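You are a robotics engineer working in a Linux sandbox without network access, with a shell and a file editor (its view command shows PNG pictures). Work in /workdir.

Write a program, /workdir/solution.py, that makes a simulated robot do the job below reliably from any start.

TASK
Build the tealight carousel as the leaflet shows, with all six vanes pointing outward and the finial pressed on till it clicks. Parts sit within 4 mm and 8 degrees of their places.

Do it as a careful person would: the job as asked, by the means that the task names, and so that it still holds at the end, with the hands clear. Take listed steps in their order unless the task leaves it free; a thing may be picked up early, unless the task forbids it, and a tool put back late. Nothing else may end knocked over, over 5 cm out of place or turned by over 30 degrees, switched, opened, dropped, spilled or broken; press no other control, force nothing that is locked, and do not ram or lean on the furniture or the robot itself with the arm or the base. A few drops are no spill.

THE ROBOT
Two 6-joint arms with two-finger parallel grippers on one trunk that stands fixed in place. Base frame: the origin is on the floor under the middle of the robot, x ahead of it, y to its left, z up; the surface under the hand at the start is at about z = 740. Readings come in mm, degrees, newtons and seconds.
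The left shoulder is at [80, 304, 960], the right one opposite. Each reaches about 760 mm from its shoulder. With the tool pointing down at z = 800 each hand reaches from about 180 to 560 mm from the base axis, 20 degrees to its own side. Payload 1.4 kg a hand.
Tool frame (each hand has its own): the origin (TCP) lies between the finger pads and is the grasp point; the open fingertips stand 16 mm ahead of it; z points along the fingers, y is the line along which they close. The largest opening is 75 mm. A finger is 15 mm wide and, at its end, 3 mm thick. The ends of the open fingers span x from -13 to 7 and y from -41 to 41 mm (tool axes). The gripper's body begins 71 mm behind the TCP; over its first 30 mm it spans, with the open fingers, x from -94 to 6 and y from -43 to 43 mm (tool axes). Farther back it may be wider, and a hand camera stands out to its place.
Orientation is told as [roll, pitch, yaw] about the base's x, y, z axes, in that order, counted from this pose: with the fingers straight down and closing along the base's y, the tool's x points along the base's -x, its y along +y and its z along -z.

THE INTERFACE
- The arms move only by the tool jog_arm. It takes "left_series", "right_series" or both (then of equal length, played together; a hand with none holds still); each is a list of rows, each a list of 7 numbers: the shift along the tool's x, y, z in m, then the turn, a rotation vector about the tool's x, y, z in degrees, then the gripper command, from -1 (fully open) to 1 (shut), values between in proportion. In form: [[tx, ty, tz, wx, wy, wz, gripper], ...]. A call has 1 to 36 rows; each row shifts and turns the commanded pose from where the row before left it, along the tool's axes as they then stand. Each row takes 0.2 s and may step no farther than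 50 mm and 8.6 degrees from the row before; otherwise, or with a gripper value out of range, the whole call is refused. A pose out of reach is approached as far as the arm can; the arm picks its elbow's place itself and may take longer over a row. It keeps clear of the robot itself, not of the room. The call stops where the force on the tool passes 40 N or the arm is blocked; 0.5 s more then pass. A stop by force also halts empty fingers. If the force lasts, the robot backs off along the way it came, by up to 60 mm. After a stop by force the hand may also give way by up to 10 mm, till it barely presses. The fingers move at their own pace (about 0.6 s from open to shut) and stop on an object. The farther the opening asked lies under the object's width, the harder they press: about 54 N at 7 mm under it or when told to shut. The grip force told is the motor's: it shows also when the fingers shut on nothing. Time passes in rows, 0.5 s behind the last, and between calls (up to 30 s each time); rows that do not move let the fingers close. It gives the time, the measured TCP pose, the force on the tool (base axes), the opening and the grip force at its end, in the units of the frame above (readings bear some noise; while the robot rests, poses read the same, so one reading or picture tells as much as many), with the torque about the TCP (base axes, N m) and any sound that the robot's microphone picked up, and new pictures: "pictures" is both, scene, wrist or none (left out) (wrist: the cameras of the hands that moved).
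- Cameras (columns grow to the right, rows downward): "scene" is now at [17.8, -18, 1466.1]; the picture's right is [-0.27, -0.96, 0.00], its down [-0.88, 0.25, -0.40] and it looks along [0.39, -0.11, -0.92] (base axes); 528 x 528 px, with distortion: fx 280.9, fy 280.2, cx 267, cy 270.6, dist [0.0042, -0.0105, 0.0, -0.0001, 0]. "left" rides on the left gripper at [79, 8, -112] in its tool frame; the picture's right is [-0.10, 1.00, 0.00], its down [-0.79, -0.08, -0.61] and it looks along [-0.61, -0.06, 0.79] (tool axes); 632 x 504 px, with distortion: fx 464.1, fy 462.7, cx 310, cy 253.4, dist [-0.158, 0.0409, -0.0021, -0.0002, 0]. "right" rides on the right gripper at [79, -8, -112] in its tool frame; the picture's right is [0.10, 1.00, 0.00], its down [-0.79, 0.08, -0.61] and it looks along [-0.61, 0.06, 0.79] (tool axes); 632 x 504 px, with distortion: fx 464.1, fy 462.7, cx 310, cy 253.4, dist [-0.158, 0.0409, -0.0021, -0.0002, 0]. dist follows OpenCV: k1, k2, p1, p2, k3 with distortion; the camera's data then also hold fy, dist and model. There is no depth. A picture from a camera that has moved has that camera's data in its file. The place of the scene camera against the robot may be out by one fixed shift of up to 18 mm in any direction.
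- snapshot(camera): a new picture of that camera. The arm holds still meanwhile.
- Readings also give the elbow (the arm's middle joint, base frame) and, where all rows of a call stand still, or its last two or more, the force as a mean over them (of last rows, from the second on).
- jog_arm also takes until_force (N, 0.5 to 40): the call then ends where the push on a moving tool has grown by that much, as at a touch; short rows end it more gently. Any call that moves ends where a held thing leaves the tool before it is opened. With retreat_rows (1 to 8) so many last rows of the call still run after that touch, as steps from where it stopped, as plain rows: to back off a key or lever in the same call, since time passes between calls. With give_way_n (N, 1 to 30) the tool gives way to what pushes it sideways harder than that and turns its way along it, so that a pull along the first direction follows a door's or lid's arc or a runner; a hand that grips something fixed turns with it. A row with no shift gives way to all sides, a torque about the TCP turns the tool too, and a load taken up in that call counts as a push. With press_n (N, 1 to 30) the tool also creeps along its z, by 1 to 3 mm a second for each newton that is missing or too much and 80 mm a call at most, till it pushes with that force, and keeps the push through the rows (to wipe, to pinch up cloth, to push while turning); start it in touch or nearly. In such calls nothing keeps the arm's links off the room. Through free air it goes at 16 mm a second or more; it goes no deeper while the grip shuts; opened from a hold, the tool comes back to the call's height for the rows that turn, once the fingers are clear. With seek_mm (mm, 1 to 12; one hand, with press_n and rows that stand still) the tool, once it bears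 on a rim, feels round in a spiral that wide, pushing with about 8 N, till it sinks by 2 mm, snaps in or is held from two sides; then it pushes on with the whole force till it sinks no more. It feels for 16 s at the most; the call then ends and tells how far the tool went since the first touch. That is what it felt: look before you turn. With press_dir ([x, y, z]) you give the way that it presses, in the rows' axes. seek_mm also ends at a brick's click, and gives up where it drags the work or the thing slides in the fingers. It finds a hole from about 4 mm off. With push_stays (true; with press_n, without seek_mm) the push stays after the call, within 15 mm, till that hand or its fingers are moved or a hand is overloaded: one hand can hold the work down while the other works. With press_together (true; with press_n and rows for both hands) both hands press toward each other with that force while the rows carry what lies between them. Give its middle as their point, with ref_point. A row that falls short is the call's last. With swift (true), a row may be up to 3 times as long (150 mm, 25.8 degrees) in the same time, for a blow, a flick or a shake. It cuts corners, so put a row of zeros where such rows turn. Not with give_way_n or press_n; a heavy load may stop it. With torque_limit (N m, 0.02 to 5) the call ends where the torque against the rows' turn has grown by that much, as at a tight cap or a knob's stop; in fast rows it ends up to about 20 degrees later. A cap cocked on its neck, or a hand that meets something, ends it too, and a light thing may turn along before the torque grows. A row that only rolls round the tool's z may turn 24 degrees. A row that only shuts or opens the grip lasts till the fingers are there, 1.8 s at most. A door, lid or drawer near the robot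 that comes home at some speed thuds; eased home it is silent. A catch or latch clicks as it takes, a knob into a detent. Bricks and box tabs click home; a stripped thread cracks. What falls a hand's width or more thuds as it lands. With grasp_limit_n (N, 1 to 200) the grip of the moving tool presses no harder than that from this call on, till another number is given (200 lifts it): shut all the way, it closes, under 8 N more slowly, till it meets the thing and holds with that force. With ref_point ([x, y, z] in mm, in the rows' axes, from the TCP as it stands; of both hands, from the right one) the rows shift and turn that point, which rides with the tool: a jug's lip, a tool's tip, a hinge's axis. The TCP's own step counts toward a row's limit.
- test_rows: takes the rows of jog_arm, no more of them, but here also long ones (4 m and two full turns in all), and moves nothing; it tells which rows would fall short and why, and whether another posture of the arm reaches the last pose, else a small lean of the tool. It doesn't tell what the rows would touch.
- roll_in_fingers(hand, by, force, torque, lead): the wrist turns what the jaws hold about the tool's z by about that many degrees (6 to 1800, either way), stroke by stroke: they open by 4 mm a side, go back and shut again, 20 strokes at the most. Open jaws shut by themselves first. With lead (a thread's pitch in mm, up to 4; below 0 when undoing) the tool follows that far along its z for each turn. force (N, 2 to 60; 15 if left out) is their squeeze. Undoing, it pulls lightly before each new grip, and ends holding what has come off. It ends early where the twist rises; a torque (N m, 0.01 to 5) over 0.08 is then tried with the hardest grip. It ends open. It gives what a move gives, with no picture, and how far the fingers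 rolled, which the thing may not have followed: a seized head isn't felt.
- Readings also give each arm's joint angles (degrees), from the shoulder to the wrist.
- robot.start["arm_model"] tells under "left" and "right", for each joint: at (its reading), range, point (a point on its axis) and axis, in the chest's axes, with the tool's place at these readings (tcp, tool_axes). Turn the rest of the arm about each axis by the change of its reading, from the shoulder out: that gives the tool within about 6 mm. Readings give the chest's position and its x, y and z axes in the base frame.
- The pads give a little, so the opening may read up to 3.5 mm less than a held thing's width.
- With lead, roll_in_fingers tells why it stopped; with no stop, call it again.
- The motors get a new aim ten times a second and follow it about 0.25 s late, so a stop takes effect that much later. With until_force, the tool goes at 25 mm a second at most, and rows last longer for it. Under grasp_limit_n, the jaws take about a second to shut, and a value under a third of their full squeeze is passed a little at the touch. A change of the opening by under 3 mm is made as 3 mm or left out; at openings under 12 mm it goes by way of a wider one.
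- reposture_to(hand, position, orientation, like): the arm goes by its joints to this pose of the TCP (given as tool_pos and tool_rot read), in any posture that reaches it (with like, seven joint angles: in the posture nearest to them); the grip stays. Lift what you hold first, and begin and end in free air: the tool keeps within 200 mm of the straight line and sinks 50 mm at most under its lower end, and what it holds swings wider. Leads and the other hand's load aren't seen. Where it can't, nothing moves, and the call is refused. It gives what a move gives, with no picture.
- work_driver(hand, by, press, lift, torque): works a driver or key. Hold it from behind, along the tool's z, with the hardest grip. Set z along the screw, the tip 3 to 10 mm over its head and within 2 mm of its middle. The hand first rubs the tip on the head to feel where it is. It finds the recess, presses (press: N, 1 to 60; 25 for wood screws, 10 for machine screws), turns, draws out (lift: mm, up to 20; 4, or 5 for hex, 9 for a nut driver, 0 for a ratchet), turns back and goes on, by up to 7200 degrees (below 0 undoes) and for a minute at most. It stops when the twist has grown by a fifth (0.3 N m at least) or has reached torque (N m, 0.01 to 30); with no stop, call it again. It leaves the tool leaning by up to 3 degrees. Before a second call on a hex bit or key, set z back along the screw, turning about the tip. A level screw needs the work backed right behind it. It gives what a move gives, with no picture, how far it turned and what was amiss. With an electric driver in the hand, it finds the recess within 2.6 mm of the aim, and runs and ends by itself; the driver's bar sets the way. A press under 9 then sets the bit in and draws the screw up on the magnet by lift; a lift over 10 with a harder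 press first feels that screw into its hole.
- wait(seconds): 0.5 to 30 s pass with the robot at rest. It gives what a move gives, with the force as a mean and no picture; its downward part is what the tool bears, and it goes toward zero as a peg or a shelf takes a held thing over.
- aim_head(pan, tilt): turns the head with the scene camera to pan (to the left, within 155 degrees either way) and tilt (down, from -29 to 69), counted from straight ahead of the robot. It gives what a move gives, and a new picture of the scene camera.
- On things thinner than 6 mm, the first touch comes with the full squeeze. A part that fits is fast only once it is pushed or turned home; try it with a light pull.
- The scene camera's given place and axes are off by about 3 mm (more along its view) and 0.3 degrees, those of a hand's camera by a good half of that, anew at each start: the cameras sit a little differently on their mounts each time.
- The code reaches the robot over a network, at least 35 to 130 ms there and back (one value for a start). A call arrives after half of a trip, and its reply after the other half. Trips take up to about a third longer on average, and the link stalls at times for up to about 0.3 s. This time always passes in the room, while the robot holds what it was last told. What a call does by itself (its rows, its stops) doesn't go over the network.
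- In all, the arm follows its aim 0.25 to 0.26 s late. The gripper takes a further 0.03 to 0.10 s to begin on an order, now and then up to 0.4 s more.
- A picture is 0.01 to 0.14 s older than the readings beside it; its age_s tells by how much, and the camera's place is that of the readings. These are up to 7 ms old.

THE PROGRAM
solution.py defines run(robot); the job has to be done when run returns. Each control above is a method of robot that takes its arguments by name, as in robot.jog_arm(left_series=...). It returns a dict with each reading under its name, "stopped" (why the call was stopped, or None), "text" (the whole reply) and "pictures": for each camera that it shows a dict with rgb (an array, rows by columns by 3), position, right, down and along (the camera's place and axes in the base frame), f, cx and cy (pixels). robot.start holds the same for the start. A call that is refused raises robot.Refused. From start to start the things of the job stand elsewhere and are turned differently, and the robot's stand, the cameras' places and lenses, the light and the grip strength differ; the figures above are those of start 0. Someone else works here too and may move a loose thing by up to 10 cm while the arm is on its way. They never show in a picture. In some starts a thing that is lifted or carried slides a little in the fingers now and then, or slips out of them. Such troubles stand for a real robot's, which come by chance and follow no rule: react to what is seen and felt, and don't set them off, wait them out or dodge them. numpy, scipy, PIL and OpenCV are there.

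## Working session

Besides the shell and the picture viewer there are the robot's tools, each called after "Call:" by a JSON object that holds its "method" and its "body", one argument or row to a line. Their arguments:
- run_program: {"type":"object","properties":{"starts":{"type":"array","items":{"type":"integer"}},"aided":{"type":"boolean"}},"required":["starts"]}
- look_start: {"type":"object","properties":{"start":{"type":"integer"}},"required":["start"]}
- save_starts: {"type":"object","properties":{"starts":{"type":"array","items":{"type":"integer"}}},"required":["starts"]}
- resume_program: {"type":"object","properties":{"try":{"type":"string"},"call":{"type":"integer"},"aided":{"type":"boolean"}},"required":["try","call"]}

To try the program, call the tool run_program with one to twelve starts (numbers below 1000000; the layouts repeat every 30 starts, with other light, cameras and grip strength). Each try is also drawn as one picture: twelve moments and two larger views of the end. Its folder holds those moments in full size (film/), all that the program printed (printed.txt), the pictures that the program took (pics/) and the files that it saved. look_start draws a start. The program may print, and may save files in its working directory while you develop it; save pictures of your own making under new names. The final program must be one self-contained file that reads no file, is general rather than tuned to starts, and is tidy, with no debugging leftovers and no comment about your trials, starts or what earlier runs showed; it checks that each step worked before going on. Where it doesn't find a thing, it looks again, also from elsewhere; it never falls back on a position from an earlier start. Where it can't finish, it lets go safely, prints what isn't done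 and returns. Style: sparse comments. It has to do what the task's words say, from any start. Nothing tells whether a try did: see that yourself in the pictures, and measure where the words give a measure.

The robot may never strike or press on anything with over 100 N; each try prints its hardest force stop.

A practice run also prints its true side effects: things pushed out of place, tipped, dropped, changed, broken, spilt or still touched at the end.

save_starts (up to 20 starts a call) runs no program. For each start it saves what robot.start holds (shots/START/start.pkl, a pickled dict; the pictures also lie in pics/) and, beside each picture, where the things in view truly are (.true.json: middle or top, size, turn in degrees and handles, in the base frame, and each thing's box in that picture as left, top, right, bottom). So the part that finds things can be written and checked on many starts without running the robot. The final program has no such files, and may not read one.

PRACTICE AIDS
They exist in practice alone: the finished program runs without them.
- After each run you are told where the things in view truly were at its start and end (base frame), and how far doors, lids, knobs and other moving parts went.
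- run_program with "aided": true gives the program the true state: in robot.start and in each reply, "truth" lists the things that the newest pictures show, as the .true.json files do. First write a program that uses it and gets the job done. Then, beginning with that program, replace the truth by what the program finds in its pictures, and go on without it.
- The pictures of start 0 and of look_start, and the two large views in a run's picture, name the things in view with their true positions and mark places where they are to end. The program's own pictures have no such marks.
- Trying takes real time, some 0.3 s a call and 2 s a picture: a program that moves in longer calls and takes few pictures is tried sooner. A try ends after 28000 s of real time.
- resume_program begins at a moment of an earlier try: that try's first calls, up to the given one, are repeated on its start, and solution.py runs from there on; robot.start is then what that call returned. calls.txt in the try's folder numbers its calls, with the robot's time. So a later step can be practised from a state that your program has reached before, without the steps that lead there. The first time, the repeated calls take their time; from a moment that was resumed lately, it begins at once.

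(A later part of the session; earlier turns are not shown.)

```bash
cd /workdir && cat my/sub.py && cat src/kin.py src/vision.py
```

```text
def sub(p,*pairs):
    p='/workdir/'+p; s=open(p).read()
    for a,b in pairs:
        if isinstance(a,tuple):
            assert s.count(a[0])==1,(p,a[0],s.count(a[0])); i=s.index(a[0]); j=s.index(a[1],i+1) if a[1] else len(s); s=s[:i]+b+s[j:]
        else:
            assert s.count(a)==1,(p,a,s.count(a)); s=s.replace(a,b)
    open(p,'w').write(s)
"""Builds the tealight carousel: finds the parts with the hand cameras, then fits them together by sight and touch."""
import contextlib
import itertools
import math
from functools import cached_property

import cv2
import numpy as np
from scipy.sparse.csgraph import dijkstra
from scipy.spatial import ConvexHull, cKDTree
from scipy.spatial.distance import cdist
from scipy.spatial.transform import Rotation

DOWN = np.diag([-1.0, 1.0, -1.0])


def unit(v):
    v = np.asarray(v, float)
    return v / max(np.linalg.norm(v), 1e-12)


def rot(vec):
    return cv2.Rodrigues(np.asarray(vec, float))[0]


def rotvec(R):
    return Rotation.from_matrix(R).as_rotvec()


def rx(deg):
    return rot([math.radians(deg), 0, 0])


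def ry(deg):
    return rot([0, math.radians(deg), 0])


def rz(deg):
    return rot([0, 0, math.radians(deg)])


def pose(R=None, p=(0, 0, 0)):
    T = np.eye(4)
    if R is not None:
        T[:3, :3] = R
    T[:3, 3] = p
    return T


def shift(x=0.0, y=0.0, z=0.0):
    return pose(None, (x, y, z))


def spin(deg):
    return pose(rz(deg))


def inv(T):
    return pose(T[:3, :3].T, -T[:3, :3].T @ T[:3, 3])


def apply(T, pts):
    return np.asarray(pts, float) @ T[:3, :3].T + T[:3, 3]


def twist(T):
    return np.r_[T[:3, 3], rotvec(T[:3, :3])]


def nudged(T, delta):
    return T @ pose(rot(delta[3:]), delta[:3])


def heading(T):
    return math.degrees(math.atan2(T[1, 0] - T[0, 1], T[0, 0] + T[1, 1]))


def tilt(T):
    return math.degrees(math.acos(np.clip(T[2, 2], -1, 1)))


def wrap(deg, period=360):
    return (deg + period / 2) % period - period / 2


def pointing(yaw, lean, p=(0, 0, 0)):
    """A tool pose with the fingers leaning forward from straight down, towards the given heading."""
    return pose(rz(yaw) @ ry(-lean) @ DOWN, p)


def trunk_gap(points):
    """The distance to the robot's deck and to the mast behind it."""
    x, y, z = np.moveaxis(points, -1, 0)
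    return np.linalg.norm(np.maximum([[x - 152, z - 835], [x, np.abs(y) - 60]], 0), axis=1).min(0)


def read_pose(reply, side):
    roll, pitch, yaw = reply[side + "_tool_rot"]
    return pose(rz(yaw) @ ry(pitch) @ rx(roll) @ DOWN, reply[side + "_tool_pos"])


class Chain:
    """Kinematics of one arm in the base frame, for many postures at once; degrees, signed as on the right arm."""

    JOINTS = [0, 1, 3, 4, 5, 6]

    def __init__(self, start, side):
        model = start["arm_model"][side]
        at = np.array(model["at"], float)[self.JOINTS]
        points = np.array(model["point"], float)[self.JOINTS] + start["chest position"]
        self.low, self.high = np.array(model["range"], float)[self.JOINTS].T
        self.low[0], self.high[0] = -100, 100
        self.home = read_pose(start, side)
        self.foot = points[0]
        roll_axis = unit(model["axis"][6])
        wrist = points[5] + roll_axis * ((points[4] - points[5]) @ roll_axis)
        self.wrist = (wrist - start["chest position"] - model["tcp"]) @ np.array(model["tool_axes"], float).T * [1, 0, 1]
        flat = (np.vstack([points[:4], wrist]) - self.foot) @ rz(at[0] * model["axis"][0][2])
        # The links as complex numbers (out + i up) in the arm's plane, with all joints at zero.
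        self.links = np.diff(flat[:, 0] + 1j * flat[:, 2]) * np.exp(1j * np.radians(np.cumsum(np.r_[0, at[1:4]])))

    def frames(self, q):
        """Tool poses, and the places of shoulder, elbow and both wrist joints."""
        q = np.atleast_2d(q)
        pitch = np.cumsum(np.c_[np.zeros(len(q)), q[:, 1:4]], axis=1)
        flat = np.cumsum(self.links * np.exp(-1j * np.radians(pitch)), axis=1)
        swing = np.radians(q[:, :1])
        points = self.foot + np.stack([flat.real * np.cos(swing), flat.real * np.sin(swing), flat.imag], -1)
        hand = Rotation.from_euler("YXZ", np.c_[pitch[:, 3] - 180, 90 - q[:, 4], -q[:, 5]], degrees=True)
        T = np.tile(np.eye(4), (len(q), 1, 1))
        T[:, :3, :3] = (Rotation.from_rotvec(swing * [0, 0, 1]) * hand).as_matrix() @ DOWN
        T[:, :3, 3] = points[:, 3] - T[:, :3, :3] @ self.wrist
        return T, points

    def fk(self, q):
        T = self.frames(q)[0]
        return T[0] if np.ndim(q) == 1 else T

    def ik(self, goal):
        T = np.reshape(goal, (-1, 4, 4))
        wrist = T[:, :3, :3] @ self.wrist + T[:, :3, 3] - self.foot
        swing = np.arctan2(wrist[:, 1], wrist[:, 0])
        hand = Rotation.from_rotvec(-swing[:, None] * [0, 0, 1]) * Rotation.from_matrix(T[:, :3, :3] @ DOWN)
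        pitch, yaw, roll = hand.as_euler("YXZ").T
        offset, upper, lower, last = self.links
        span = np.hypot(wrist[:, 0], wrist[:, 1]) + 1j * wrist[:, 2] - offset + last * np.exp(-1j * pitch)
        bend = np.arccos(np.clip((np.abs(span) ** 2 - abs(upper) ** 2 - abs(lower) ** 2) / (2 * abs(upper * lower)), -1, 1))
        elbow = bend + np.angle(lower / upper)
        shoulder = np.angle((upper + lower * np.exp(-1j * elbow)) / span)
        q = np.degrees(np.c_[swing, shoulder, elbow, pitch + np.pi - shoulder - elbow, np.pi / 2 - yaw, -roll])
        return q[0] if np.ndim(goal) == 2 else q

    def margin(self, q):
        """Degrees left to the nearest joint stop; a stretched elbow counts as one."""
        low, high = self.low + [0, 0, 34, 0, 20, 0], self.high - [0, 0, 8, 0, 20, 0]
        return np.minimum(q - low, high - q).min(-1)
# Cues: how the colour changes towards the inside of an outline.
PLAIN, LIGHTER, DARKER, REDDER = (0, 0, 0), (1, 1, 1), (-1, -1, -1), (1, -1, 0)
# Paints: log red/green, log blue/green and log green against the mat, as mean and width.
MAT, WHITE, RED, WALNUT, BEECH, BRASS, FIR = range(7)
PAINTS = [((0, 0, -0.05), (0.04, 0.045, 0.4)), ((0.13, 0.07, 0.52), (0.06, 0.12, 0.22)),
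          ((0.92, -0.05, -0.75), (0.17, 0.12, 0.45)), ((0.42, -0.11, -0.65), (0.08, 0.07, 0.4)),
          ((0.37, -0.26, 0.02), (0.07, 0.09, 0.27)), ((0.48, -0.8, -0.5), (0.14, 0.25, 0.6)),
          ((-0.19, -0.28, -0.4), (0.07, 0.07, 0.3))]


class Shape:
    """Sharp edges, turned flanks and convex solids of a part, in its own frame."""

    def __init__(self, step=1.5):
        self.step = step
        self.marks = np.zeros((0, 9))
        self.flanks = np.zeros((0, 8))
        self.balls = np.zeros((0, 4))
        self.solids, self.corners, self.paints = [], [], []

    def mark(self, pts, tangents, cue):
        rows = np.c_[pts, np.broadcast_to(tangents, pts.shape), np.broadcast_to(cue, pts.shape)]
        self.marks = np.vstack([self.marks, rows])

    def line(self, a, b, cue=PLAIN):
        a, b = np.asarray(a, float), np.asarray(b, float)
        n = max(1, int(np.linalg.norm(b - a) / self.step) - 1)
        self.mark(a + np.outer(np.arange(1, n + 1) / (n + 1), b - a), unit(b - a), cue)

    def outline(self, pts, cue=PLAIN):
        for a, b in zip(pts, np.roll(pts, -1, axis=0)):
            self.line(a, b, cue)

    def circle(self, r, z, at=(0, 0), cue=PLAIN):
        n = max(16, int(2 * math.pi * r / self.step))
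        a = np.arange(n) * 2 * math.pi / n
        self.mark(np.c_[at[0] + r * np.cos(a), at[1] + r * np.sin(a), np.full(n, z)], np.c_[-np.sin(a), np.cos(a), 0 * a], cue)

    def solid(self, pts, paint=None):
        pts = np.asarray(pts, float)
        self.solids.append(np.unique(np.round(ConvexHull(pts).equations, 4), axis=0))
        self.corners.append(pts)
        self.paints.append(paint)
        self.balls = np.vstack([self.balls, np.r_[pts.mean(0), np.linalg.norm(pts - pts.mean(0), axis=1).max()]])

    def prism(self, low, high, paint=None, edges="low high side"):
        self.solid(np.vstack([low, high]), paint)
        if "low" in edges:
            self.outline(low)
        if "high" in edges:
            self.outline(high)
        if "side" in edges:
            for a, b in zip(low, high):
                self.line(a, b)

    def box(self, xs, ys, zs, paint=None, edges="low high side", turn=0):
        self.prism(rectangle(xs, ys, zs[0], turn), rectangle(xs, ys, zs[1], turn), paint, edges)

    def turned(self, profile, paint=None, rims=(), at=(0, 0), cue=PLAIN, flanks=True):
        """A body of revolution from (radius, height) pairs; rims lists the corners that show as circles."""
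        a = np.arange(14) * math.pi / 7
        for (r0, z0), (r1, z1) in zip(profile, profile[1:]):
            if z1 - z0 < 0.01:
                continue
            self.solid([(at[0] + r * math.cos(t), at[1] + r * math.sin(t), z) for r, z in ((r0, z0), (r1, z1)) for t in a], paint)
            if flanks:
                n = max(1, int((z1 - z0) / self.step))
                t = (np.arange(n) + 0.5) / n
                rows = np.c_[np.tile(at, (n, 1)), z0 + t * (z1 - z0), r0 + t * (r1 - r0), np.tile([(r1 - r0) / (z1 - z0), *cue], (n, 1))]
                self.flanks = np.vstack([self.flanks, rows])
        for k in rims:
            self.circle(*profile[k], at)

    def edges(self, eye):
        """Rows of point, direction and cue for the edges as seen from the eye."""
        x, y, z, r, slope = self.flanks[:, :5].T
        dx, dy = eye[0] - x, eye[1] - y
        c = (r + slope * (eye[2] - z)) / np.maximum(np.hypot(dx, dy), 1e-6)
        rows = [self.marks]
        for sign in (-1, 1):
            a = np.arctan2(dy, dx) + sign * np.arccos(np.clip(c, -1, 1))
            tangents = sign * np.c_[slope * np.cos(a), slope * np.sin(a), np.ones(len(a))]
            rows.append(np.c_[x + r * np.cos(a), y + r * np.sin(a), z, tangents, self.flanks[:, 5:]][np.abs(c) < 0.97])
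        return np.vstack(rows)

    def distances(self, pts):
        """Roughly how far the points lie outside each solid."""
        return np.array([(pts @ planes[:, :3].T + planes[:, 3]).max(1) for planes in self.solids])

    @cached_property
    def skin(self):
        """Points spread over the solids' surfaces."""
        pts, spacing = [], 4.0
        for corners in self.corners:
            for a, b, c in corners[ConvexHull(corners).simplices]:
                n = int(max(np.linalg.norm([b - a, c - b, a - c], axis=1)) / spacing) + 1
                u, v = np.nonzero(np.tri(n + 1)[::-1])
                pts.append(a + np.outer(u / n, b - a) + np.outer(v / n, c - a))
        pts = np.vstack(pts)
        return pts[np.unique(np.round(pts / spacing), axis=0, return_index=True)[1]]

    def hides(self, eye, pts, swell=-0.12):
        """Which of the points lie behind this shape's solids."""
        hidden = np.zeros(len(pts), bool)
        rays = pts - eye
        towards = self.balls[:, :3] - eye
        along = towards @ rays.T / np.linalg.norm(rays, axis=1)
        close = (towards ** 2).sum(1)[:, None] - along ** 2 < (self.balls[:, 3:] + max(swell, 0)) ** 2
        for k in np.nonzero(close.any(1))[0]:
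            planes, near = self.solids[k], np.nonzero(close[k])[0]
            gap = planes[:, :3] @ eye + planes[:, 3] - swell
            rate = rays[near] @ planes[:, :3].T
            t = -gap / np.where(np.abs(rate) < 1e-9, 1e-9, rate)
            enter = np.where(rate < 0, t, 0).max(1)
            leave = np.where(rate >= 0, t, 1).min(1)
            hidden[near[np.maximum(enter, 0) < np.minimum(leave, 1)]] = True
        return hidden


def rectangle(xs, ys, z, turn=0):
    return np.array([(xs[0], ys[0], z), (xs[1], ys[0], z), (xs[1], ys[1], z), (xs[0], ys[1], z)], float) @ rz(turn).T


class Picture:
    """A camera picture with its lens, its colour gradients and its paints."""

    def __init__(self, data):
        self.rgb = np.asarray(data["rgb"])
        self.height, self.width = self.rgb.shape[:2]
        self.focal = np.array([data["f"], data.get("fy", data["f"])], float)
        self.centre = np.array([data["cx"], data["cy"]], float)
        self.dist = np.zeros(5) if data.get("dist") is None else np.asarray(data["dist"], float)
        u, _, vt = np.linalg.svd(np.array([data["right"], data["down"], data["along"]], float).T)
        self.read = pose(u @ vt, data["position"])
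        self.soft = cv2.GaussianBlur(self.rgb.astype(np.float32), (0, 0), 0.7)
        self.gradients = self.paints = None

    def project(self, pts):
        """Pixels of points in the camera frame, and which of them fall in the picture."""
        depth = np.maximum(pts[..., 2], 1.0)
        x, y = pts[..., 0] / depth, pts[..., 1] / depth
        r2 = x * x + y * y
        k1, k2, p1, p2, k3 = self.dist
        k = 1 + r2 * (k1 + r2 * (k2 + r2 * k3))
        uv = np.stack([x * k + 2 * p1 * x * y + p2 * (r2 + 2 * x * x), y * k + 2 * p2 * x * y + p1 * (r2 + 2 * y * y)], -1)
        uv = uv * self.focal + self.centre
        inside = (uv[..., 0] > 3) & (uv[..., 0] < self.width - 4) & (uv[..., 1] > 3) & (uv[..., 1] < self.height - 4)
        return uv, inside & (pts[..., 2] > 20) & (r2 < 2.2)

    def rays(self, uv):
        K = np.array([[self.focal[0], 0, self.centre[0]], [0, self.focal[1], self.centre[1]], [0, 0, 1]])
        xy = cv2.undistortPointsIter(np.asarray(uv, float).reshape(-1, 1, 2), K, self.dist, None, None, (3, 20, 1e-6))
        return np.c_[xy.reshape(-1, 2), np.ones(len(xy))]

    def paint_shares(self):
        """How likely each pixel shows each paint, judged against the mat's colour."""
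        if self.paints is None:
            red, green, blue = np.log(self.soft + 8).transpose(2, 0, 1)
            tones = np.dstack([red - green, blue - green, green])
            greenish = (np.abs(green - (red + blue) / 2 - 0.135) < 0.06) & (np.abs(red - blue - 0.09) < 0.26)
            tones -= np.median(tones[greenish], axis=0) if greenish.mean() > 0.02 else [-0.1, -0.14, np.median(green)]
            likely = np.array([np.exp(-0.5 * (((tones - mean) / width) ** 2).sum(-1)) for mean, width in np.float32(PAINTS)])
            self.paints = likely / (likely.sum(0) + 0.003)
        return self.paints

    def silhouette(self, T, shape, paint=None):
        """The pixels that a shape, or its solids of one paint, cover; T takes it into the camera frame."""
        mask = np.zeros((self.height, self.width), np.uint8)
        for corners, own in zip(shape.corners, shape.paints):
            pts = apply(T, corners)
            if paint in (None, own) and pts[:, 2].min() > 5:
                pts[:, :2] = np.clip(pts[:, :2], -1.1 * pts[:, 2:], 1.1 * pts[:, 2:])
                cv2.fillConvexPoly(mask, cv2.convexHull(np.int32(self.project(pts)[0].round())), 1)
        return mask

    def edge_strength(self, uv, normals, cues):
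        """How much more the colour changes across than along the given edges, from 0 to 1."""
        if self.gradients is None:
            tone = cv2.GaussianBlur(np.log(self.soft + 25), (0, 0), 0.7)
            self.gradients = cv2.Sobel(tone, -1, 1, 0, scale=1 / 8), cv2.Sobel(tone, -1, 0, 1, scale=1 / 8)
        uv = uv.astype(np.float32)
        gx, gy = (cv2.remap(g, uv[..., 0], uv[..., 1], cv2.INTER_LINEAR) for g in self.gradients)
        nx, ny = (normals[:, k, None].astype(np.float32) for k in (0, 1))
        across, along = gx * nx + gy * ny, gx * ny - gy * nx
        net = np.maximum(np.sqrt((across ** 2).sum(-1)) - 1.5 * np.sqrt((along ** 2).sum(-1)) - 0.004, 0)
        return net / (net + 0.03) * ((across * cues.astype(np.float32)).sum(-1) >= 0)

    def find_edges(self, uv, normals, cues, reach):
        """Offset along the normal to the likeliest edge at each point, and its weight."""
        half = int(math.ceil(reach)) + 2
        steps = np.arange(-half, half + 0.1, 0.5)
        tangents = normals[:, ::-1] * [1, -1]
        profile = 0
        for side in (-1.5, 0, 1.5):
            grid = ((uv + side * tangents)[:, None] + steps[None, :, None] * normals[:, None]).astype(np.float32)
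            profile = profile + cv2.remap(self.soft, grid[..., 0], grid[..., 1], cv2.INTER_CUBIC, borderMode=cv2.BORDER_REPLICATE) / 3
        change = profile[:, 2:] - profile[:, :-2]
        slope = np.linalg.norm(change, axis=2)
        ratio = (change / (profile[:, 1:-1] + 25))[:, 1:-1]
        contrast = np.linalg.norm(ratio, axis=2) * ((ratio * cues[:, None]).sum(2) >= 0)
        a, b, c = slope[:, :-2], slope[:, 1:-1], slope[:, 2:]
        offset = steps[2:-2] + 0.25 * (a - c) / np.minimum(a - 2 * b + c, -1e-6) * ((b > a) & (b >= c))
        weight = np.clip((contrast - 0.012) / (contrast + 0.03), 0, 1) * ((b > a) & (b >= c) & (b > 2.2) & (np.abs(offset) <= reach))
        best = np.argmax(weight * np.exp(-(offset / (0.9 * reach)) ** 2), axis=1)
        rows = np.arange(len(uv))
        return offset[rows, best], weight[rows, best]


class Fit:
    """Poses of hands and parts, adjusted together until their edges match the pictures."""

    def __init__(self):
        self.poses, self.free, self.shapes, self.blockers = {}, [], {}, []
        self.views, self.ties, self.muted = [], [], []
        self.scores, self.evidence, self.grounds = {}, {}, {}

    def add(self, name, T, shape=None, spread=None, parent=None, rest=None):
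        """A body; with spread (mm x3, degrees x3, its own axes) it may move that far from its rest against its parent."""
        self.poses[name] = T.copy()
        if shape is not None:
            self.shapes[name] = shape
        if spread is not None:
            if rest is None:
                rest = T if parent is None else inv(self.poses[parent]) @ T
            self.free.append(name)
            self.tie(name, parent, rest, spread)

    def tie(self, name, parent, rest, spread, point=np.eye(4), slide=(0, 0, 0)):
        """Keeps a frame that is fixed to a body near to its rest against the parent; slide is a further way to move."""
        slide = np.r_[slide, 0, 0, 0]
        cover = np.diag(np.r_[spread[:3], np.radians(spread[3:])] ** 2) + np.outer(slide, slide)
        self.ties.append((name, parent, inv(rest), np.linalg.inv(np.linalg.cholesky(cover)), point))

    def block(self, name, shape, swell=1.0):
        self.blockers.append((name, shape, swell))

    def view(self, picture, carrier, mount):
        self.views.append((picture, carrier, mount))

    def camera(self, view):
        return self.poses[view[1]] @ view[2]

    def samples(self, view, name, spacing=3.0):
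        """The visible edge points of a body, thinned out to an even spacing in the picture."""
        eye, T = self.camera(view)[:3, 3], self.poses[name]
        marks = self.shapes[name].edges(apply(inv(T), eye))
        uv, normals, ok = self.imaged(view, name, marks)
        keep = np.nonzero(ok)[0]
        for other, shape, swell in [(n, s, -0.12 if n == name else 0.3) for n, s in self.shapes.items()] + self.blockers:
            if len(keep):
                back = inv(self.poses[other])
                keep = keep[~shape.hides(apply(back, eye), apply(back @ T, marks[keep, :3]), swell)]
        cells = np.floor(uv[keep] / spacing) @ [2, 4000] + (np.abs(normals[keep, 0]) > 0.7)
        return marks[keep[np.unique(cells, return_index=True)[1]]]

    def imaged(self, view, name, marks):
        T = inv(self.camera(view)) @ self.poses[name]
        uv, ok = view[0].project(apply(T, marks[:, :3]))
        along = view[0].project(apply(T, marks[:, :3] + 0.1 * marks[:, 3:6]))[0] - uv
        size = np.linalg.norm(along, axis=1)
        return uv, along[:, ::-1] * [1, -1] / np.maximum(size, 1e-9)[:, None], ok & (size > 0.02)

    def indexed(self):
        return {name: 6 * k for k, name in enumerate(self.free)}

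    def prior(self):
        index = self.indexed()
        H, g = np.zeros((6 * len(index),) * 2), np.zeros(6 * len(index))
        for tie in self.ties:
            miss, J = self.tie_rows(tie, index)
            H += J.T @ J
            g += J.T @ miss
        return H, g

    def step(self, delta):
        for name, k in self.indexed().items():
            self.poses[name] = nudged(self.poses[name], delta[k:k + 6])

    def search(self, names=None, views=None):
        """Coarse match: patches of edges vote over their shifts, and the poses that suit them best are taken."""
        index = self.indexed()
        H, g = self.prior()
        views = self.views if views is None else views
        names = self.shapes if names is None else names
        H += sum(known for (k, name), known in self.evidence.items() if name not in names or self.views[k] not in views)
        cover = np.linalg.inv(H)
        patches = []
        for view in views:
            for name in names:
                marks = self.samples(view, name, 4.0)
                if len(marks) < 8 or (view, name) in self.muted:
                    continue
                marks = marks[::1 + len(marks) // 320]
                uv, normals, _ = self.imaged(view, name, marks)
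                size = np.clip(np.ptp(uv, axis=0).max() / 3.5, 30, 80)
                cells = np.floor((uv - uv.min(0)) / size) @ [1, 100]
                for cell in np.unique(cells):
                    own = cells == cell
                    middle = np.tile(marks[own].mean(0), (2, 1))
                    J = self.edge_rows(view, name, middle, np.zeros((2, 2)), np.eye(2), index)[1]
                    reach = int(np.clip(2.8 * np.sqrt(np.diag(J @ cover @ J.T).max()), 4, 48))
                    span = np.arange(-reach, reach + 1.0)
                    shifts = np.stack(np.meshgrid(span, span), -1).reshape(-1, 1, 2)
                    votes = view[0].edge_strength(uv[own] + shifts, normals[own], marks[own, 6:]).sum(1)
                    patches.append((J, reach, votes.reshape(len(span), -1).astype(np.float32)))
        if not patches:
            return self
        root = np.linalg.cholesky(cover)
        axes = root @ np.linalg.svd(np.vstack([p[0] for p in patches]) @ root, full_matrices=False)[2].T[:, :18]
        random = np.random.default_rng(0)
        best = np.zeros((1, axes.shape[1]))
        gain = np.sqrt(np.mean([np.sum((J @ axes) ** 2, axis=0) for J, _, _ in patches], axis=0))
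        for blur in (None, 4, 3, 2, 2, 1, 1, 0, 0):
            jitter = 1.0 if blur is None else np.minimum((blur + 0.8) / np.maximum(gain, 1e-6), 0.5)
            count = 6000 if blur is None else 1800
            tries = np.vstack([best, best[random.integers(len(best), size=count)] + jitter * random.normal(size=(count, len(gain)))])
            score = -0.25 * (tries ** 2).sum(1)
            for J, reach, votes in patches:
                if blur != 0:
                    width = 4 if blur is None else blur
                    votes = cv2.GaussianBlur(cv2.dilate(votes, np.ones((width + 1 | 1,) * 2, np.uint8)), (0, 0), 0.5 * width)
                at = (tries @ (J @ axes).T + reach).astype(np.float32)
                score += cv2.remap(votes, at[None, :, 0], at[None, :, 1], cv2.INTER_LINEAR)[0]
            best = tries[np.argsort(-score)[:200 if blur is None or blur > 2 else 60]]
        self.step(axes @ best[0])
        return self

    def solve(self, reaches=(3, 2.5, 2, 1.5), names=None):
        """Fine match of the named bodies' edges, each within so many pixels; bodies that don't match lose their say."""
        index = self.indexed()
        for turn, reach in enumerate(reaches):
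            if turn % 2 == 0:
                sets = [(k, name, self.samples(view, name)) for k, view in enumerate(self.views)
                        for name in self.shapes if (names is None or name in names) and (view, name) not in self.muted]
                sets = [s for s in sets if len(s[2]) > 3]
            found = []
            for k, name, marks in sets:
                uv, normals, _ = self.imaged(self.views[k], name, marks)
                offset, weight = self.views[k][0].find_edges(uv, normals, marks[:, 6:], reach)
                share = np.mean((np.abs(offset) < 1.2) & (weight > 0.25))
                found.append((uv + offset[:, None] * normals, normals, weight, np.clip(5 * share - 1.5, 0, 1) if reach <= 2 else 1))
            for _ in range(2):
                H, g = self.prior()
                self.scores, self.evidence, self.grounds = {}, {}, {}
                for (k, name, marks), (goal, normals, weight, say) in zip(sets, found):
                    miss, J, slope = self.edge_rows(self.views[k], name, marks, goal, normals, index)
                    w = say * weight / (1 + (miss / (0.4 * reach)) ** 2) ** 2 / max(1.0, 0.4 * reach) ** 2
                    self.evidence[k, name] = J.T @ (J * w[:, None])
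                    H += self.evidence[k, name]
                    g += J.T @ (miss * w)
                    hit = (np.abs(miss) < 0.8) & (weight > 0.25)
                    self.scores[k, name] = int(hit.sum()), len(miss)
                    self.grounds[k, name] = np.array([slope[hit].T @ slope[hit], slope.T @ slope])
                self.step(np.linalg.solve(H, g))
        return self

    def edge_rows(self, view, name, marks, goal, normals, index):
        picture, carrier, mount = view
        T = inv(self.camera(view)) @ self.poses[name]
        seen = apply(T, marks[:, :3])
        uv = picture.project(seen)[0]
        grad = np.stack([((picture.project(seen + 0.01 * e)[0] - uv) * normals).sum(1) * 100 for e in np.eye(3)], 1)
        J = np.zeros((len(marks), 6 * len(index)))
        if name in index:
            own = grad @ T[:3, :3]
            J[:, index[name]:index[name] + 6] += np.c_[own, np.cross(marks[:, :3], own)]
        if carrier in index:
            own = grad @ mount[:3, :3].T
            J[:, index[carrier]:index[carrier] + 6] -= np.c_[own, np.cross(apply(mount, seen), own)]
        return ((goal - uv) * normals).sum(1), J, grad @ T[:3, :3] / np.linalg.norm(grad, axis=1, keepdims=True)

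    def tie_rows(self, tie, index):
        name, parent, back, weight, point = tie
        relative = (self.poses[name] if parent is None else inv(self.poses[parent]) @ self.poses[name]) @ point
        error = back @ relative
        J = np.zeros((6, 6 * len(index)))
        own = np.eye(6)
        own[:3, :3] = error[:3, :3]
        if name in index:
            J[:, index[name]:index[name] + 6] = own @ adjoint(inv(point))
        if parent in index:
            J[:, index[parent]:index[parent] + 6] = -own @ adjoint(inv(relative))
        return -weight @ twist(error), weight @ J

    def match(self, name):
        """The share of a body's visible edge points that were found, and their number."""
        hits, count = np.sum([(0, 0)] + [s for (k, n), s in self.scores.items() if n == name], axis=0)
        return hits / max(count, 1), count

    def merit(self, name=None):
        return sum(hits - 0.3 * count for (_, n), (hits, count) in self.scores.items() if name in (None, n))

    def firmness(self, name):
        """The share of found edge points among those that pin a body down, in its worst direction."""
        hits, every = np.sum([np.array([np.eye(3)] * 2)] + [g for (k, n), g in self.grounds.items() if n == name], axis=0)
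        return np.linalg.eigvals(np.linalg.solve(every, hits)).real.min()


def adjoint(T):
    R, (x, y, z) = T[:3, :3], T[:3, 3]
    return np.block([[R, np.array([[0, -z, y], [z, 0, -x], [-y, x, 0]]) @ R], [np.zeros((3, 3)), R]])
```

```bash
cd /workdir && cat src/shapes.py src/arm.py src/main.py
```

```text
SLAB, RING_TOP = 22.0, 28.2
RINGS = [(x, y) for x in (66, -66) for y in (-56, 56)]
POST_SPAN, POST_LENGTH, TENON = 80.0, 168.0, 14.0
HOLE_FLOOR, SHOULDER, PIN_TOP = 8.0, 192.5, 238.2
BEAM_HEIGHT = POST_LENGTH - TENON
HUB_HEIGHT, SOCKET_RADIUS, SOCKET_TOP = 36.0, 36.0, 16.0


def base_shape():
    s = Shape(2.0)
    s.box((-95, 95), (-100, 100), (0, SLAB), WALNUT, "high side")
    for at in RINGS:
        s.circle(19.5, RING_TOP, at, DARKER)
        s.circle(22.5, RING_TOP, at, LIGHTER)
        for k in range(12):
            bar = rectangle((19.9, 21.7), (-5.6, 5.6), 0, 30 * k) + [*at, 0]
            s.prism(bar + [0, 0, SLAB], bar + [0, 0, RING_TOP - 0.3], BRASS, "")
    s.circle(3.25, SLAB, cue=DARKER)
    for y in (-POST_SPAN, POST_SPAN):
        s.circle(4.2, SLAB, (0, y), DARKER)
    return s


def tealight_shape():
    s = Shape(1.0)
    s.turned([(19, 0), (19, 13)], rims=(0,))
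    s.turned([(19, 13), (19, 16)], WHITE, flanks=False)
    s.circle(18.7, 16, cue=LIGHTER)
    return s


def turntable_shape():
    s = Shape()
    s.turned([(2, 0), (3, 1.5), (3, 21.7)])
    s.turned([(46.1, 21.7), (46.1, 26.7)], WHITE, (0, 1))
    s.turned([(4.5, 26.7), (4.5, SHOULDER - 0.3)], BEECH, (1,))
    s.turned([(2.96, SHOULDER - 0.3), (2.96, PIN_TOP - 1), (1.72, PIN_TOP + 1)], BRASS, (2,))
    for k in range(3):
        at = (rz(120 * k) @ [30, 0, 0])[:2]
        s.turned([(11.7, 33.7), (6.3, 47)], FIR, (0,), at)
        s.turned([(9.6, 47), (4, 62)], FIR, at=at)
        s.turned([(6.3, 62), (0.2, 78.4)], FIR, at=at)
    return s


def post_shape():
    s = Shape(1.0)
    body = [(8, TENON), (8, 29.5), (5.65, 34), (7.2, 40), (5.8, 46), (6.5, 58), (7.4, 71), (7.6, 84)]
    s.turned(body + [(r, POST_LENGTH - z) for r, z in body[-2::-1]], RED, (0, 14), cue=REDDER)
    tenon = [(3, 0), (4, 1.5), (4, TENON)]
    s.turned(tenon, rims=(0,))
    s.turned([(r, POST_LENGTH - z) for r, z in tenon[::-1]], rims=(2,))
    return s


def beam_shape():
    s = Shape(2.0)
    s.box((-12.85, 12.85), (-95.7, 95.7), (0.15, 11.85), WALNUT)
    s.circle(5.4, 11.9, cue=DARKER)
    for y in (-POST_SPAN, POST_SPAN):
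        s.circle(4.4, 11.9, (0, y), DARKER)
    return s


def hub_shape():
    s = Shape(1.0)
    s.turned([(11, 0), (11, HUB_HEIGHT)], WALNUT, (1,))
    s.circle(3.1, HUB_HEIGHT, cue=DARKER)
    for turn in range(0, 360, 60):
        s.box((SOCKET_RADIUS - 9, SOCKET_RADIUS + 9), (-9, 9), (0, SOCKET_TOP), WALNUT, turn=turn)
        s.outline(rectangle((SOCKET_RADIUS - 4.2, SOCKET_RADIUS + 4.2), (-4.2, 4.2), SOCKET_TOP, turn), DARKER)
        s.box((8, SOCKET_RADIUS - 8), (-5, 5), (2, 12.5), WALNUT, "high", turn)
    return s


def vane_shape():
    s = Shape(1.0)
    s.box((-6.6, 6.6), (-6.5, 6.5), (0, 18.2), BEECH)
    s.box((-4, 4), (-4, 4), (-14, 0), edges="side")
    s.prism(rectangle((-3, 3), (-3, 3), -15.6), rectangle((-4, 4), (-4, 4), -14), edges="low")
    half = [(5, 4.4), (66.1, 25.75), (75.85, 17.05)]
    rim = [(u, -w) for u, w in half] + [(79, 0)] + half[::-1]
    blade = pose(ry(0.6) @ rx(28.3), (0, 0, 10.7))
    s.prism(*[apply(blade, [(u, w, z) for u, w in rim]) for z in (-1.3, 1.3)], BEECH, "low high")
    return s


def finial_shape():
    s = Shape(0.8)
    s.turned([(8.95, 0), (8.75, 11), (10.35, 16.7), (7.8, 23.9), (0.3, 31.4)], RED, (0,), cue=REDDER)
    return s


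def hand_shape(opening, side):
    """Fingers and gripper body in the tool frame, with the edges that the hand's own camera sees."""
    s = Shape(1.0)
    levels = [(16.2, 6.6, -5, 2.3), (1.2, 7.4, -18.3, 4.1), (-12.3, 8.1, -26.8, 5.8), (-46.8, 10, -48.6, 18), (-63.9, 10.9, -59.5, 18.5)]
    for sign in (-1, 1):
        slices = np.array([[(x, sign * (opening / 2 + y), z) for x, y in ((front, 0), (back, 0), (back, thick), (front, thick))]
                           for z, back, front, thick in levels])
        s.solid(np.vstack(slices[:3]))
        s.solid(np.vstack(slices[2:]))
        for a, b in (((0, 0), (0, 1)), ((0, 0), (1, 0)), ((1, 0), (2, 0)), ((0, 2), (2, 2)), ((2, 2), (3, 2))):
            s.line(slices[a], slices[b])
        if (sign > 0) == (side == "right"):
            s.line(slices[4, 1], slices[4, 2])
        else:
            s.line((10, sign * (opening / 2 - 23), -65.5), (10, sign * (opening / 2 - 2), -65.5))
    s.box((-94, 10), (-opening / 2 - 22, opening / 2 + 22), (-76, -65.6), edges="")
    s.box((-94, 8), (-45, 45), (-100, -71), edges="")
    s.box((-79, -9), (-35, 35), (-200, -100), edges="")
    return s


def hand_balls(opening):
    """Balls (centre, radius) that fill the hand and its camera."""
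    balls = [(79, 0, -112, 30), (45, 0, -118, 12), (15, 0, -125, 14), (-44, 0, -125, 40)]
    for z, thick in ((14, 2.5), (9, 3.2), (3, 4), (-4, 5), (-12, 6), (-22, 9.5), (-34, 14), (-48, 18)):
        back, front = 7 - thick / 2, thick / 2 - 7 + 0.68 * (z - 16)
        for x in np.linspace(front, back, int((back - front) / (thick + 2)) + 2):
            balls += [(x, sign * (opening + thick) / 2, z, thick / 2 + 0.5) for sign in (-1, 1)]
    wide = max(35, opening / 2 + 10)
    balls += [(x, y, -77, 13) for x in np.linspace(-84, 0, 7) for y in np.linspace(-wide, wide, 7)]
    return np.array(balls, float)


def cup_shape(radius, bore):
    s = Shape(1.0)
    s.turned([(radius, -3), (radius, 13.9)], BEECH, (0, 1))
    s.circle(bore, 13.9, cue=DARKER)
    return s


def stand_shape():
    s = Shape(1.0)
    s.box((-12.1, 12.1), (-12.1, 12.1), (-18, 0), BEECH)
    s.outline(rectangle((-4.25, 4.25), (-4.25, 4.25), 0), DARKER)
    return s


def risers_shape():
    s = Shape(1.0)
    for y in (-50, 50):
        s.box((-25, 25), (y - 5, y + 5), (-10, 0), BEECH)
    return s


def holder_kind(shape):
    return Kind("holder", shape, [BEECH], 0, 0)


class Kind:
    """A sort of part: its shape, its symmetry about the upright, its slack in its seat, and how it stands or lies."""

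    def __init__(self, name, shape, paints, count, period, slack=None, lift=0.0, holder=None, droop=0.0, sway=0.3, lying=()):
        self.name, self.shape, self.count, self.period, self.slack = name, shape, count, period, slack
        self.holder, self.sway, self.paint = holder, sway, paints[0]
        self.skin = shape.skin
        self.sparse = self.skin[np.unique(np.round(self.skin / 9), axis=0, return_index=True)[1]]
        self.standing = pose(ry(droop), (0, 0, lift))
        rests = [(self.standing, period)] + [(pose(R, (0, 0, -(self.skin @ R[2]).min())), 360) for R in lying]
        self.rests = [(T, turn, {paint: self.paint_probes(paint, T) for paint in paints}) for T, turn in rests]

    def paint_probes(self, paint, T, count=70):
        """Points just inside the solids of one paint, and points beside them, with the part at this pose."""
        random = np.random.default_rng(0)
        own = np.array([p == paint for p in self.shape.paints])
        near = self.skin[np.abs(self.shape.distances(self.skin)[own].min(0)) < 0.5]
        pts = near[random.integers(len(near), size=3000)]
        inside, beside = pts + random.normal(0, 1, pts.shape), apply(T, pts + random.normal(0, 6, pts.shape))
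        aside = cKDTree(apply(T, near)[:, :2]).query(beside[:, :2])[0]
        return apply(T, inside[self.shape.distances(inside)[own].min(0) < -0.5][:count]), beside[(aside > 4) & (aside < 10)][:count]


BASE = Kind("base", base_shape(), [WALNUT, BRASS], 1, 180, sway=0.1)
TURNTABLE = Kind("turntable", turntable_shape(), [WHITE, FIR], 1, 120, (0.3, 0.3, 0.3, 2.2, 2.2, 15), 3,
                 holder_kind(cup_shape(18, 3.1)), sway=1.2,
                 lying=[ry(tip) @ rz(roll) for tip in (101.7, 26.4) for roll in (0, 40, 80)])
HUB = Kind("hub", hub_shape(), [WALNUT], 1, 60, (0.3, 0.3, 1, 0.8, 0.8, 12))
BEAM = Kind("beam", beam_shape(), [WALNUT], 1, 180, (6, 6, 1, 0.6, 2, 3), 10, holder_kind(risers_shape()),
            lying=[ry(30), ry(60), ry(90)])
POST = Kind("post", post_shape(), [RED], 2, 0, (0.5, 0.5, 1, 2.2, 2.2, 1), 3, holder_kind(cup_shape(14, 4.2)), sway=1.0,
            lying=[ry(90)])
TEALIGHT = Kind("tealight", tealight_shape(), [WHITE], 4, 0, (1, 1, 1.8, 1.8, 1.8, 1))
VANE = Kind("vane", vane_shape(), [BEECH], 6, 360, (0.5, 0.5, 1.8, 2, 4, 3), 18, holder_kind(stand_shape()), droop=2.6, sway=0.8)
FINIAL = Kind("finial", finial_shape(), [RED], 1, 0, (0.4, 0.4, 1.8, 1.5, 1.5, 1), lying=[ry(85.5)])
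KINDS = [BASE, TURNTABLE, HUB, BEAM, POST, TEALIGHT, VANE, FINIAL]
FRAME = (TURNTABLE, POST, BEAM, HUB)
MISTAKEN_FOR = {FINIAL: POST}
# How far the command has to lead each joint, rising and falling, before the joint follows.
LEAD_UP = np.array([0.42, 1.15, 0.62, 0.9, 0.7, 0.85])
LEAD_DOWN = np.array([0.42, 1.6, 1.1, 0.9, 0.7, 0.85])
# Millimetres that a degree of each joint is worth at the hand.
LEVER = np.array([7.0, 7.0, 6.0, 4.5, 4.0, 3.0])
STIFFNESS = np.array([80, 80, 80, 10, 10, 10])  # N m per radian
WIDE_OPEN = 75.0


class Trouble(Exception):
    pass


def lead(way):
    return (LEAD_UP - LEAD_DOWN) / 2 + way * (LEAD_UP + LEAD_DOWN) / 2


class Arm:
    """One arm: its readings, the command that it trails, and how far off its camera has found the readings."""

    def __init__(self, robot, side):
        self.robot, self.side = robot, side
        self.chain = Chain(robot.start, side)
        self.aim = self.chain.ik(self.chain.home)
        self.grip = -1.0
        self.held = self.partner = None
        self.snapped, self.way, self.berth = False, np.ones(6), 19.0
        self.offsets, self.error, self.seen_at = np.zeros(6), np.eye(4), None
        self.take(robot.start)
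        self.calibrate(Picture(robot.start["pictures"][side]))

    def take(self, reply):
        self.read = read_pose(reply, self.side)
        self.q = self.chain.ik(self.read)
        self.opening = float(reply[self.side + "_opening"])
        self.force = np.array(reply[self.side + "_wrist_force"], float)  # dev

    def calibrate(self, picture):
        """Places the camera on the hand by the outline of the fingers."""
        self.mount = inv(self.read) @ picture.read
        fit = Fit()
        fit.add("hand", np.eye(4), hand_shape(self.opening, self.side))
        fit.shapes["hand"].balls = np.zeros((0, 4))
        fit.add("camera", self.mount, spread=(1.6, 1.6, 1.6, 0.17, 0.17, 0.17))
        fit.view(picture, "camera", np.eye(4))
        if fit.search().solve().match("hand")[0] > 0.65:
            self.mount = fit.poses["camera"]

    @property
    def pose(self):
        return self.hand(self.q)

    def hand(self, q):
        """Where the hand truly is at these joint readings."""
        return self.chain.fk(q + self.offsets) @ self.error

    def settle(self, T):
        """Takes the hand's true pose, and lays its offset from the readings on the joints as far as that is plausible."""
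        weights = np.repeat([0.33, 80], 3)
        moved = inv(self.read) @ self.chain.fk(self.q + np.eye(6))
        J = np.array([twist(step) * weights for step in moved]).T
        self.offsets = np.linalg.solve(J.T @ J + np.diag([0.25] * 3 + [0.11] * 3), J.T @ (twist(inv(self.read) @ T) * weights))
        self.error = inv(self.chain.fk(self.q + self.offsets)) @ T

    @property
    def eye(self):
        return apply(self.pose, self.mount[:3, 3])

    def doubt(self):
        moved = 100 if self.seen_at is None else np.abs(self.q - self.seen_at).max()
        return [min(0.6 + 0.15 * moved, 5)] * 3 + [min(0.2 + 0.05 * moved, 3 if self.seen_at is None else 1.3)] * 3

    def joints_for(self, T):
        return self.chain.ik(T @ inv(self.error)) - self.offsets

    def camera_gap(self, q):
        """How much nearer to its trunk the robot would let the camera come, for each posture."""
        return trunk_gap((self.chain.frames(q)[0] @ self.mount)[:, :3, 3]) - 50

    def load(self):
        """Points of the held part in the tool frame."""
        return None if self.held is None else apply(self.held.local, self.held.kind.sparse)

    def balls(self, q, opening=None, load=None):
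        """Centres and radii of balls that fill arm, hand and load, for each posture; five make up the upper arm."""
        T, joints = self.chain.frames(q + self.offsets)
        T = T @ self.error
        own = hand_balls(self.opening if opening is None else opening)
        if load is not None:
            own = np.vstack([own, np.c_[load, np.ones(len(load))]])
        links = [np.linspace(joints[:, k], joints[:, k + 1], 5, endpoint=False, axis=1) for k in (0, 1)]
        centres = own[:, :3] @ T[:, :3, :3].transpose(0, 2, 1) + T[:, None, :3, 3]
        return np.concatenate([*links, joints[:, 2:], centres], 1), np.r_[np.full(12, 46.0), own[:, 3]]

    def send(self, aims, **options):
        """Commands a series of postures, one to a row."""
        rows = []
        for aim in np.clip(aims, self.chain.low + 0.5, self.chain.high - 0.5):
            step = twist(inv(self.chain.fk(self.aim)) @ self.chain.fk(aim))
            count = int(max(np.linalg.norm(step[:3]) / 44, np.linalg.norm(step[3:]) / 0.135)) + 1
            stations = self.chain.fk(np.linspace(self.aim, aim, count + 1))
            steps = [twist(inv(a) @ b) for a, b in zip(stations, stations[1:])]
            rows += [[*map(float, s[:3] / 1000), *map(float, np.degrees(s[3:])), self.grip] for s in steps]
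            self.aim = np.array(aim)
        for first in range(0, len(rows), 36):
            reply = self.robot.jog_arm(**{self.side + "_series": rows[first:first + 36]}, **options)
            for arm in (self, self.partner):
                arm.take(reply)
            self.snapped |= "heard" in reply["text"] and ("snap" in reply["text"] or "click" in reply["text"])
            if reply["stopped"] or "out of reach" in reply["text"]:
                self.aim = self.q + lead(0)
                self.berth += 10 * ("the other arm" in reply["text"])
                raise Trouble(f"the {self.side} arm was stopped: {reply['stopped'] or 'out of reach'}")
            if self.held and not self.holds(self.held):
                raise Trouble(f"the {self.held.kind.name} has left the fingers")

    def holds(self, part):
        return self.opening > GRIPS[part.kind].width - 5.5

    def leading(self, path, pace):
        """Aims along a path of postures at so many mm a row, each joint led by its friction."""
        aims = []
        for a, b in zip(path, path[1:]):
            length = np.linalg.norm((b - a) * LEVER)
            way = np.clip((b - a) / 0.3, -1, 1)
            if not aims:
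                aims.append(a + lead(0.7 * way))
            count = int(length / pace + (1 if length < 2 * pace else 2))
            share = np.arange(1, count + 1) / count
            share = share if count < 4 else share - 0.12 * np.sin(2 * np.pi * share)
            aims += [a + s * (b - a) + lead(way) for s in share]
        return aims

    def rest_at(self, aims, goal):
        """Plays the aims, then takes the lead off so that the joints don't creep on."""
        self.send(aims + [aims[-1], goal + lead(0)])

    def follow(self, path, pace=30.0, free=True):
        path = np.vstack([self.q, path])
        self.rest_at(self.leading(path, pace), path[-1])
        if free:
            self.resync(0.7 * (np.abs(path[-1] - path[-2]) > 1.5))

    def resync(self, trust):
        """Corrects the tracked command by where the joints have come to rest in free air."""
        ahead = self.aim - self.q
        ahead += trust * (lead(0) - ahead)
        self.aim = self.q + np.clip(ahead, -LEAD_DOWN - 0.15, LEAD_UP + 0.15)

    def line(self, T, pace=12.0, free=True):
        """Moves the hand straight to a pose."""
        start = self.pose
        step = np.r_[T[:3, 3] - start[:3, 3], rotvec(start[:3, :3].T @ T[:3, :3])]
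        count = int(np.linalg.norm(step[:3]) / 25) + 1
        poses = [pose(start[:3, :3] @ rot(s * step[3:]), start[:3, 3] + s * step[:3]) for s in np.arange(1, count + 1) / count]
        self.follow(self.joints_for(np.array(poses)), pace, free)

    def approach(self, T, back, point=(0, 0, 0), again=False, beyond=0.0):
        """Backs off and ramps slowly to a pose or a share beyond; all joints slide, so each trails by a repeatable way."""
        goal, top = self.joints_for(np.array([T, back]))
        if self.chain.margin(goal) < -2:
            raise Trouble(f"the {self.side} arm can't reach so far")
        ways = self.way[None] if again else 1 - 2 * (np.arange(64)[:, None] >> np.arange(6) & 1)
        ways = np.where((goal - top) * ways > (-0.8 if again else -0.4), ways, -ways)
        starts = goal - ways * np.maximum((goal - top) * ways, 1.0)
        strays = (self.hand(starts) @ np.r_[point, 1])[:, :3] - apply(back, point)
        best = np.argmin(np.linalg.norm(strays, axis=1) - strays[:, 2])
        start, self.way = starts[best], ways[best]
        top = np.where((goal - top) * self.way < 0.4, goal, top)
        goal = goal + beyond * (goal - top)
        aims = self.leading([self.q, top], 10) + [start + lead(-self.way)] * 2
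        aims += [q + lead(self.way) for q in (*np.linspace(start, top, 3), *np.linspace(top, goal, 9)[1:])]
        self.rest_at(aims, goal)

    def reach(self, T, back, tolerance, point=(0, 0, 0), tries=4):
        """Brings a point of the hand to its place, approaching afresh until it is near enough; tells if the way is free."""
        for attempt in range(tries):
            self.approach(T, back, point, attempt > 0)
            miss = apply(T, point) - apply(self.pose, point)
            self.note('reach', miss)
            if attempt and miss[2] < -4.5:
                return False
            self.resync(0.6 if attempt else 0.9)
            if np.linalg.norm(miss) < tolerance:
                break
        return True

    def press(self, point, forces):
        """Pushes straight down with a point of the hand, harder and harder until something snaps home."""
        start = self.q.copy()
        for force in forces:
            heights = (self.chain.fk(self.q + np.r_[np.zeros((1, 6)), 0.01 * np.eye(6)]) @ np.r_[point, 1])[:, 2]
            levers = (heights[1:] - heights[0]) / math.radians(0.01) / 1000
            aim = start + lead(0) - np.degrees(force * levers / STIFFNESS)
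            self.send([*np.linspace(self.aim, aim, 4)[1:], aim, aim])
            self.note('press', force, self.force, self.q - start)
            if self.snapped:
                break
        self.send(np.linspace(self.aim, start + lead(0), 5)[1:])
        return self.snapped

    def note(self, *args):
        pass

    def fingers(self, opening, **options):
        self.grip = float(np.clip(1 - 2 * opening / WIDE_OPEN, -1, 1))
        self.send([self.aim] * 2, **options)

    def picture(self):
        reply = self.robot.snapshot(camera=self.side)
        return Picture(reply["pictures"][self.side])
def run(robot):
    job = Job(robot)
    try:
        job.build()
    except Exception as error:
        print("Stopped:", error)
    job.finish()
    undone = job.undone()
    print("Not done: " + "; ".join(undone) if undone else "The carousel is built.")
```

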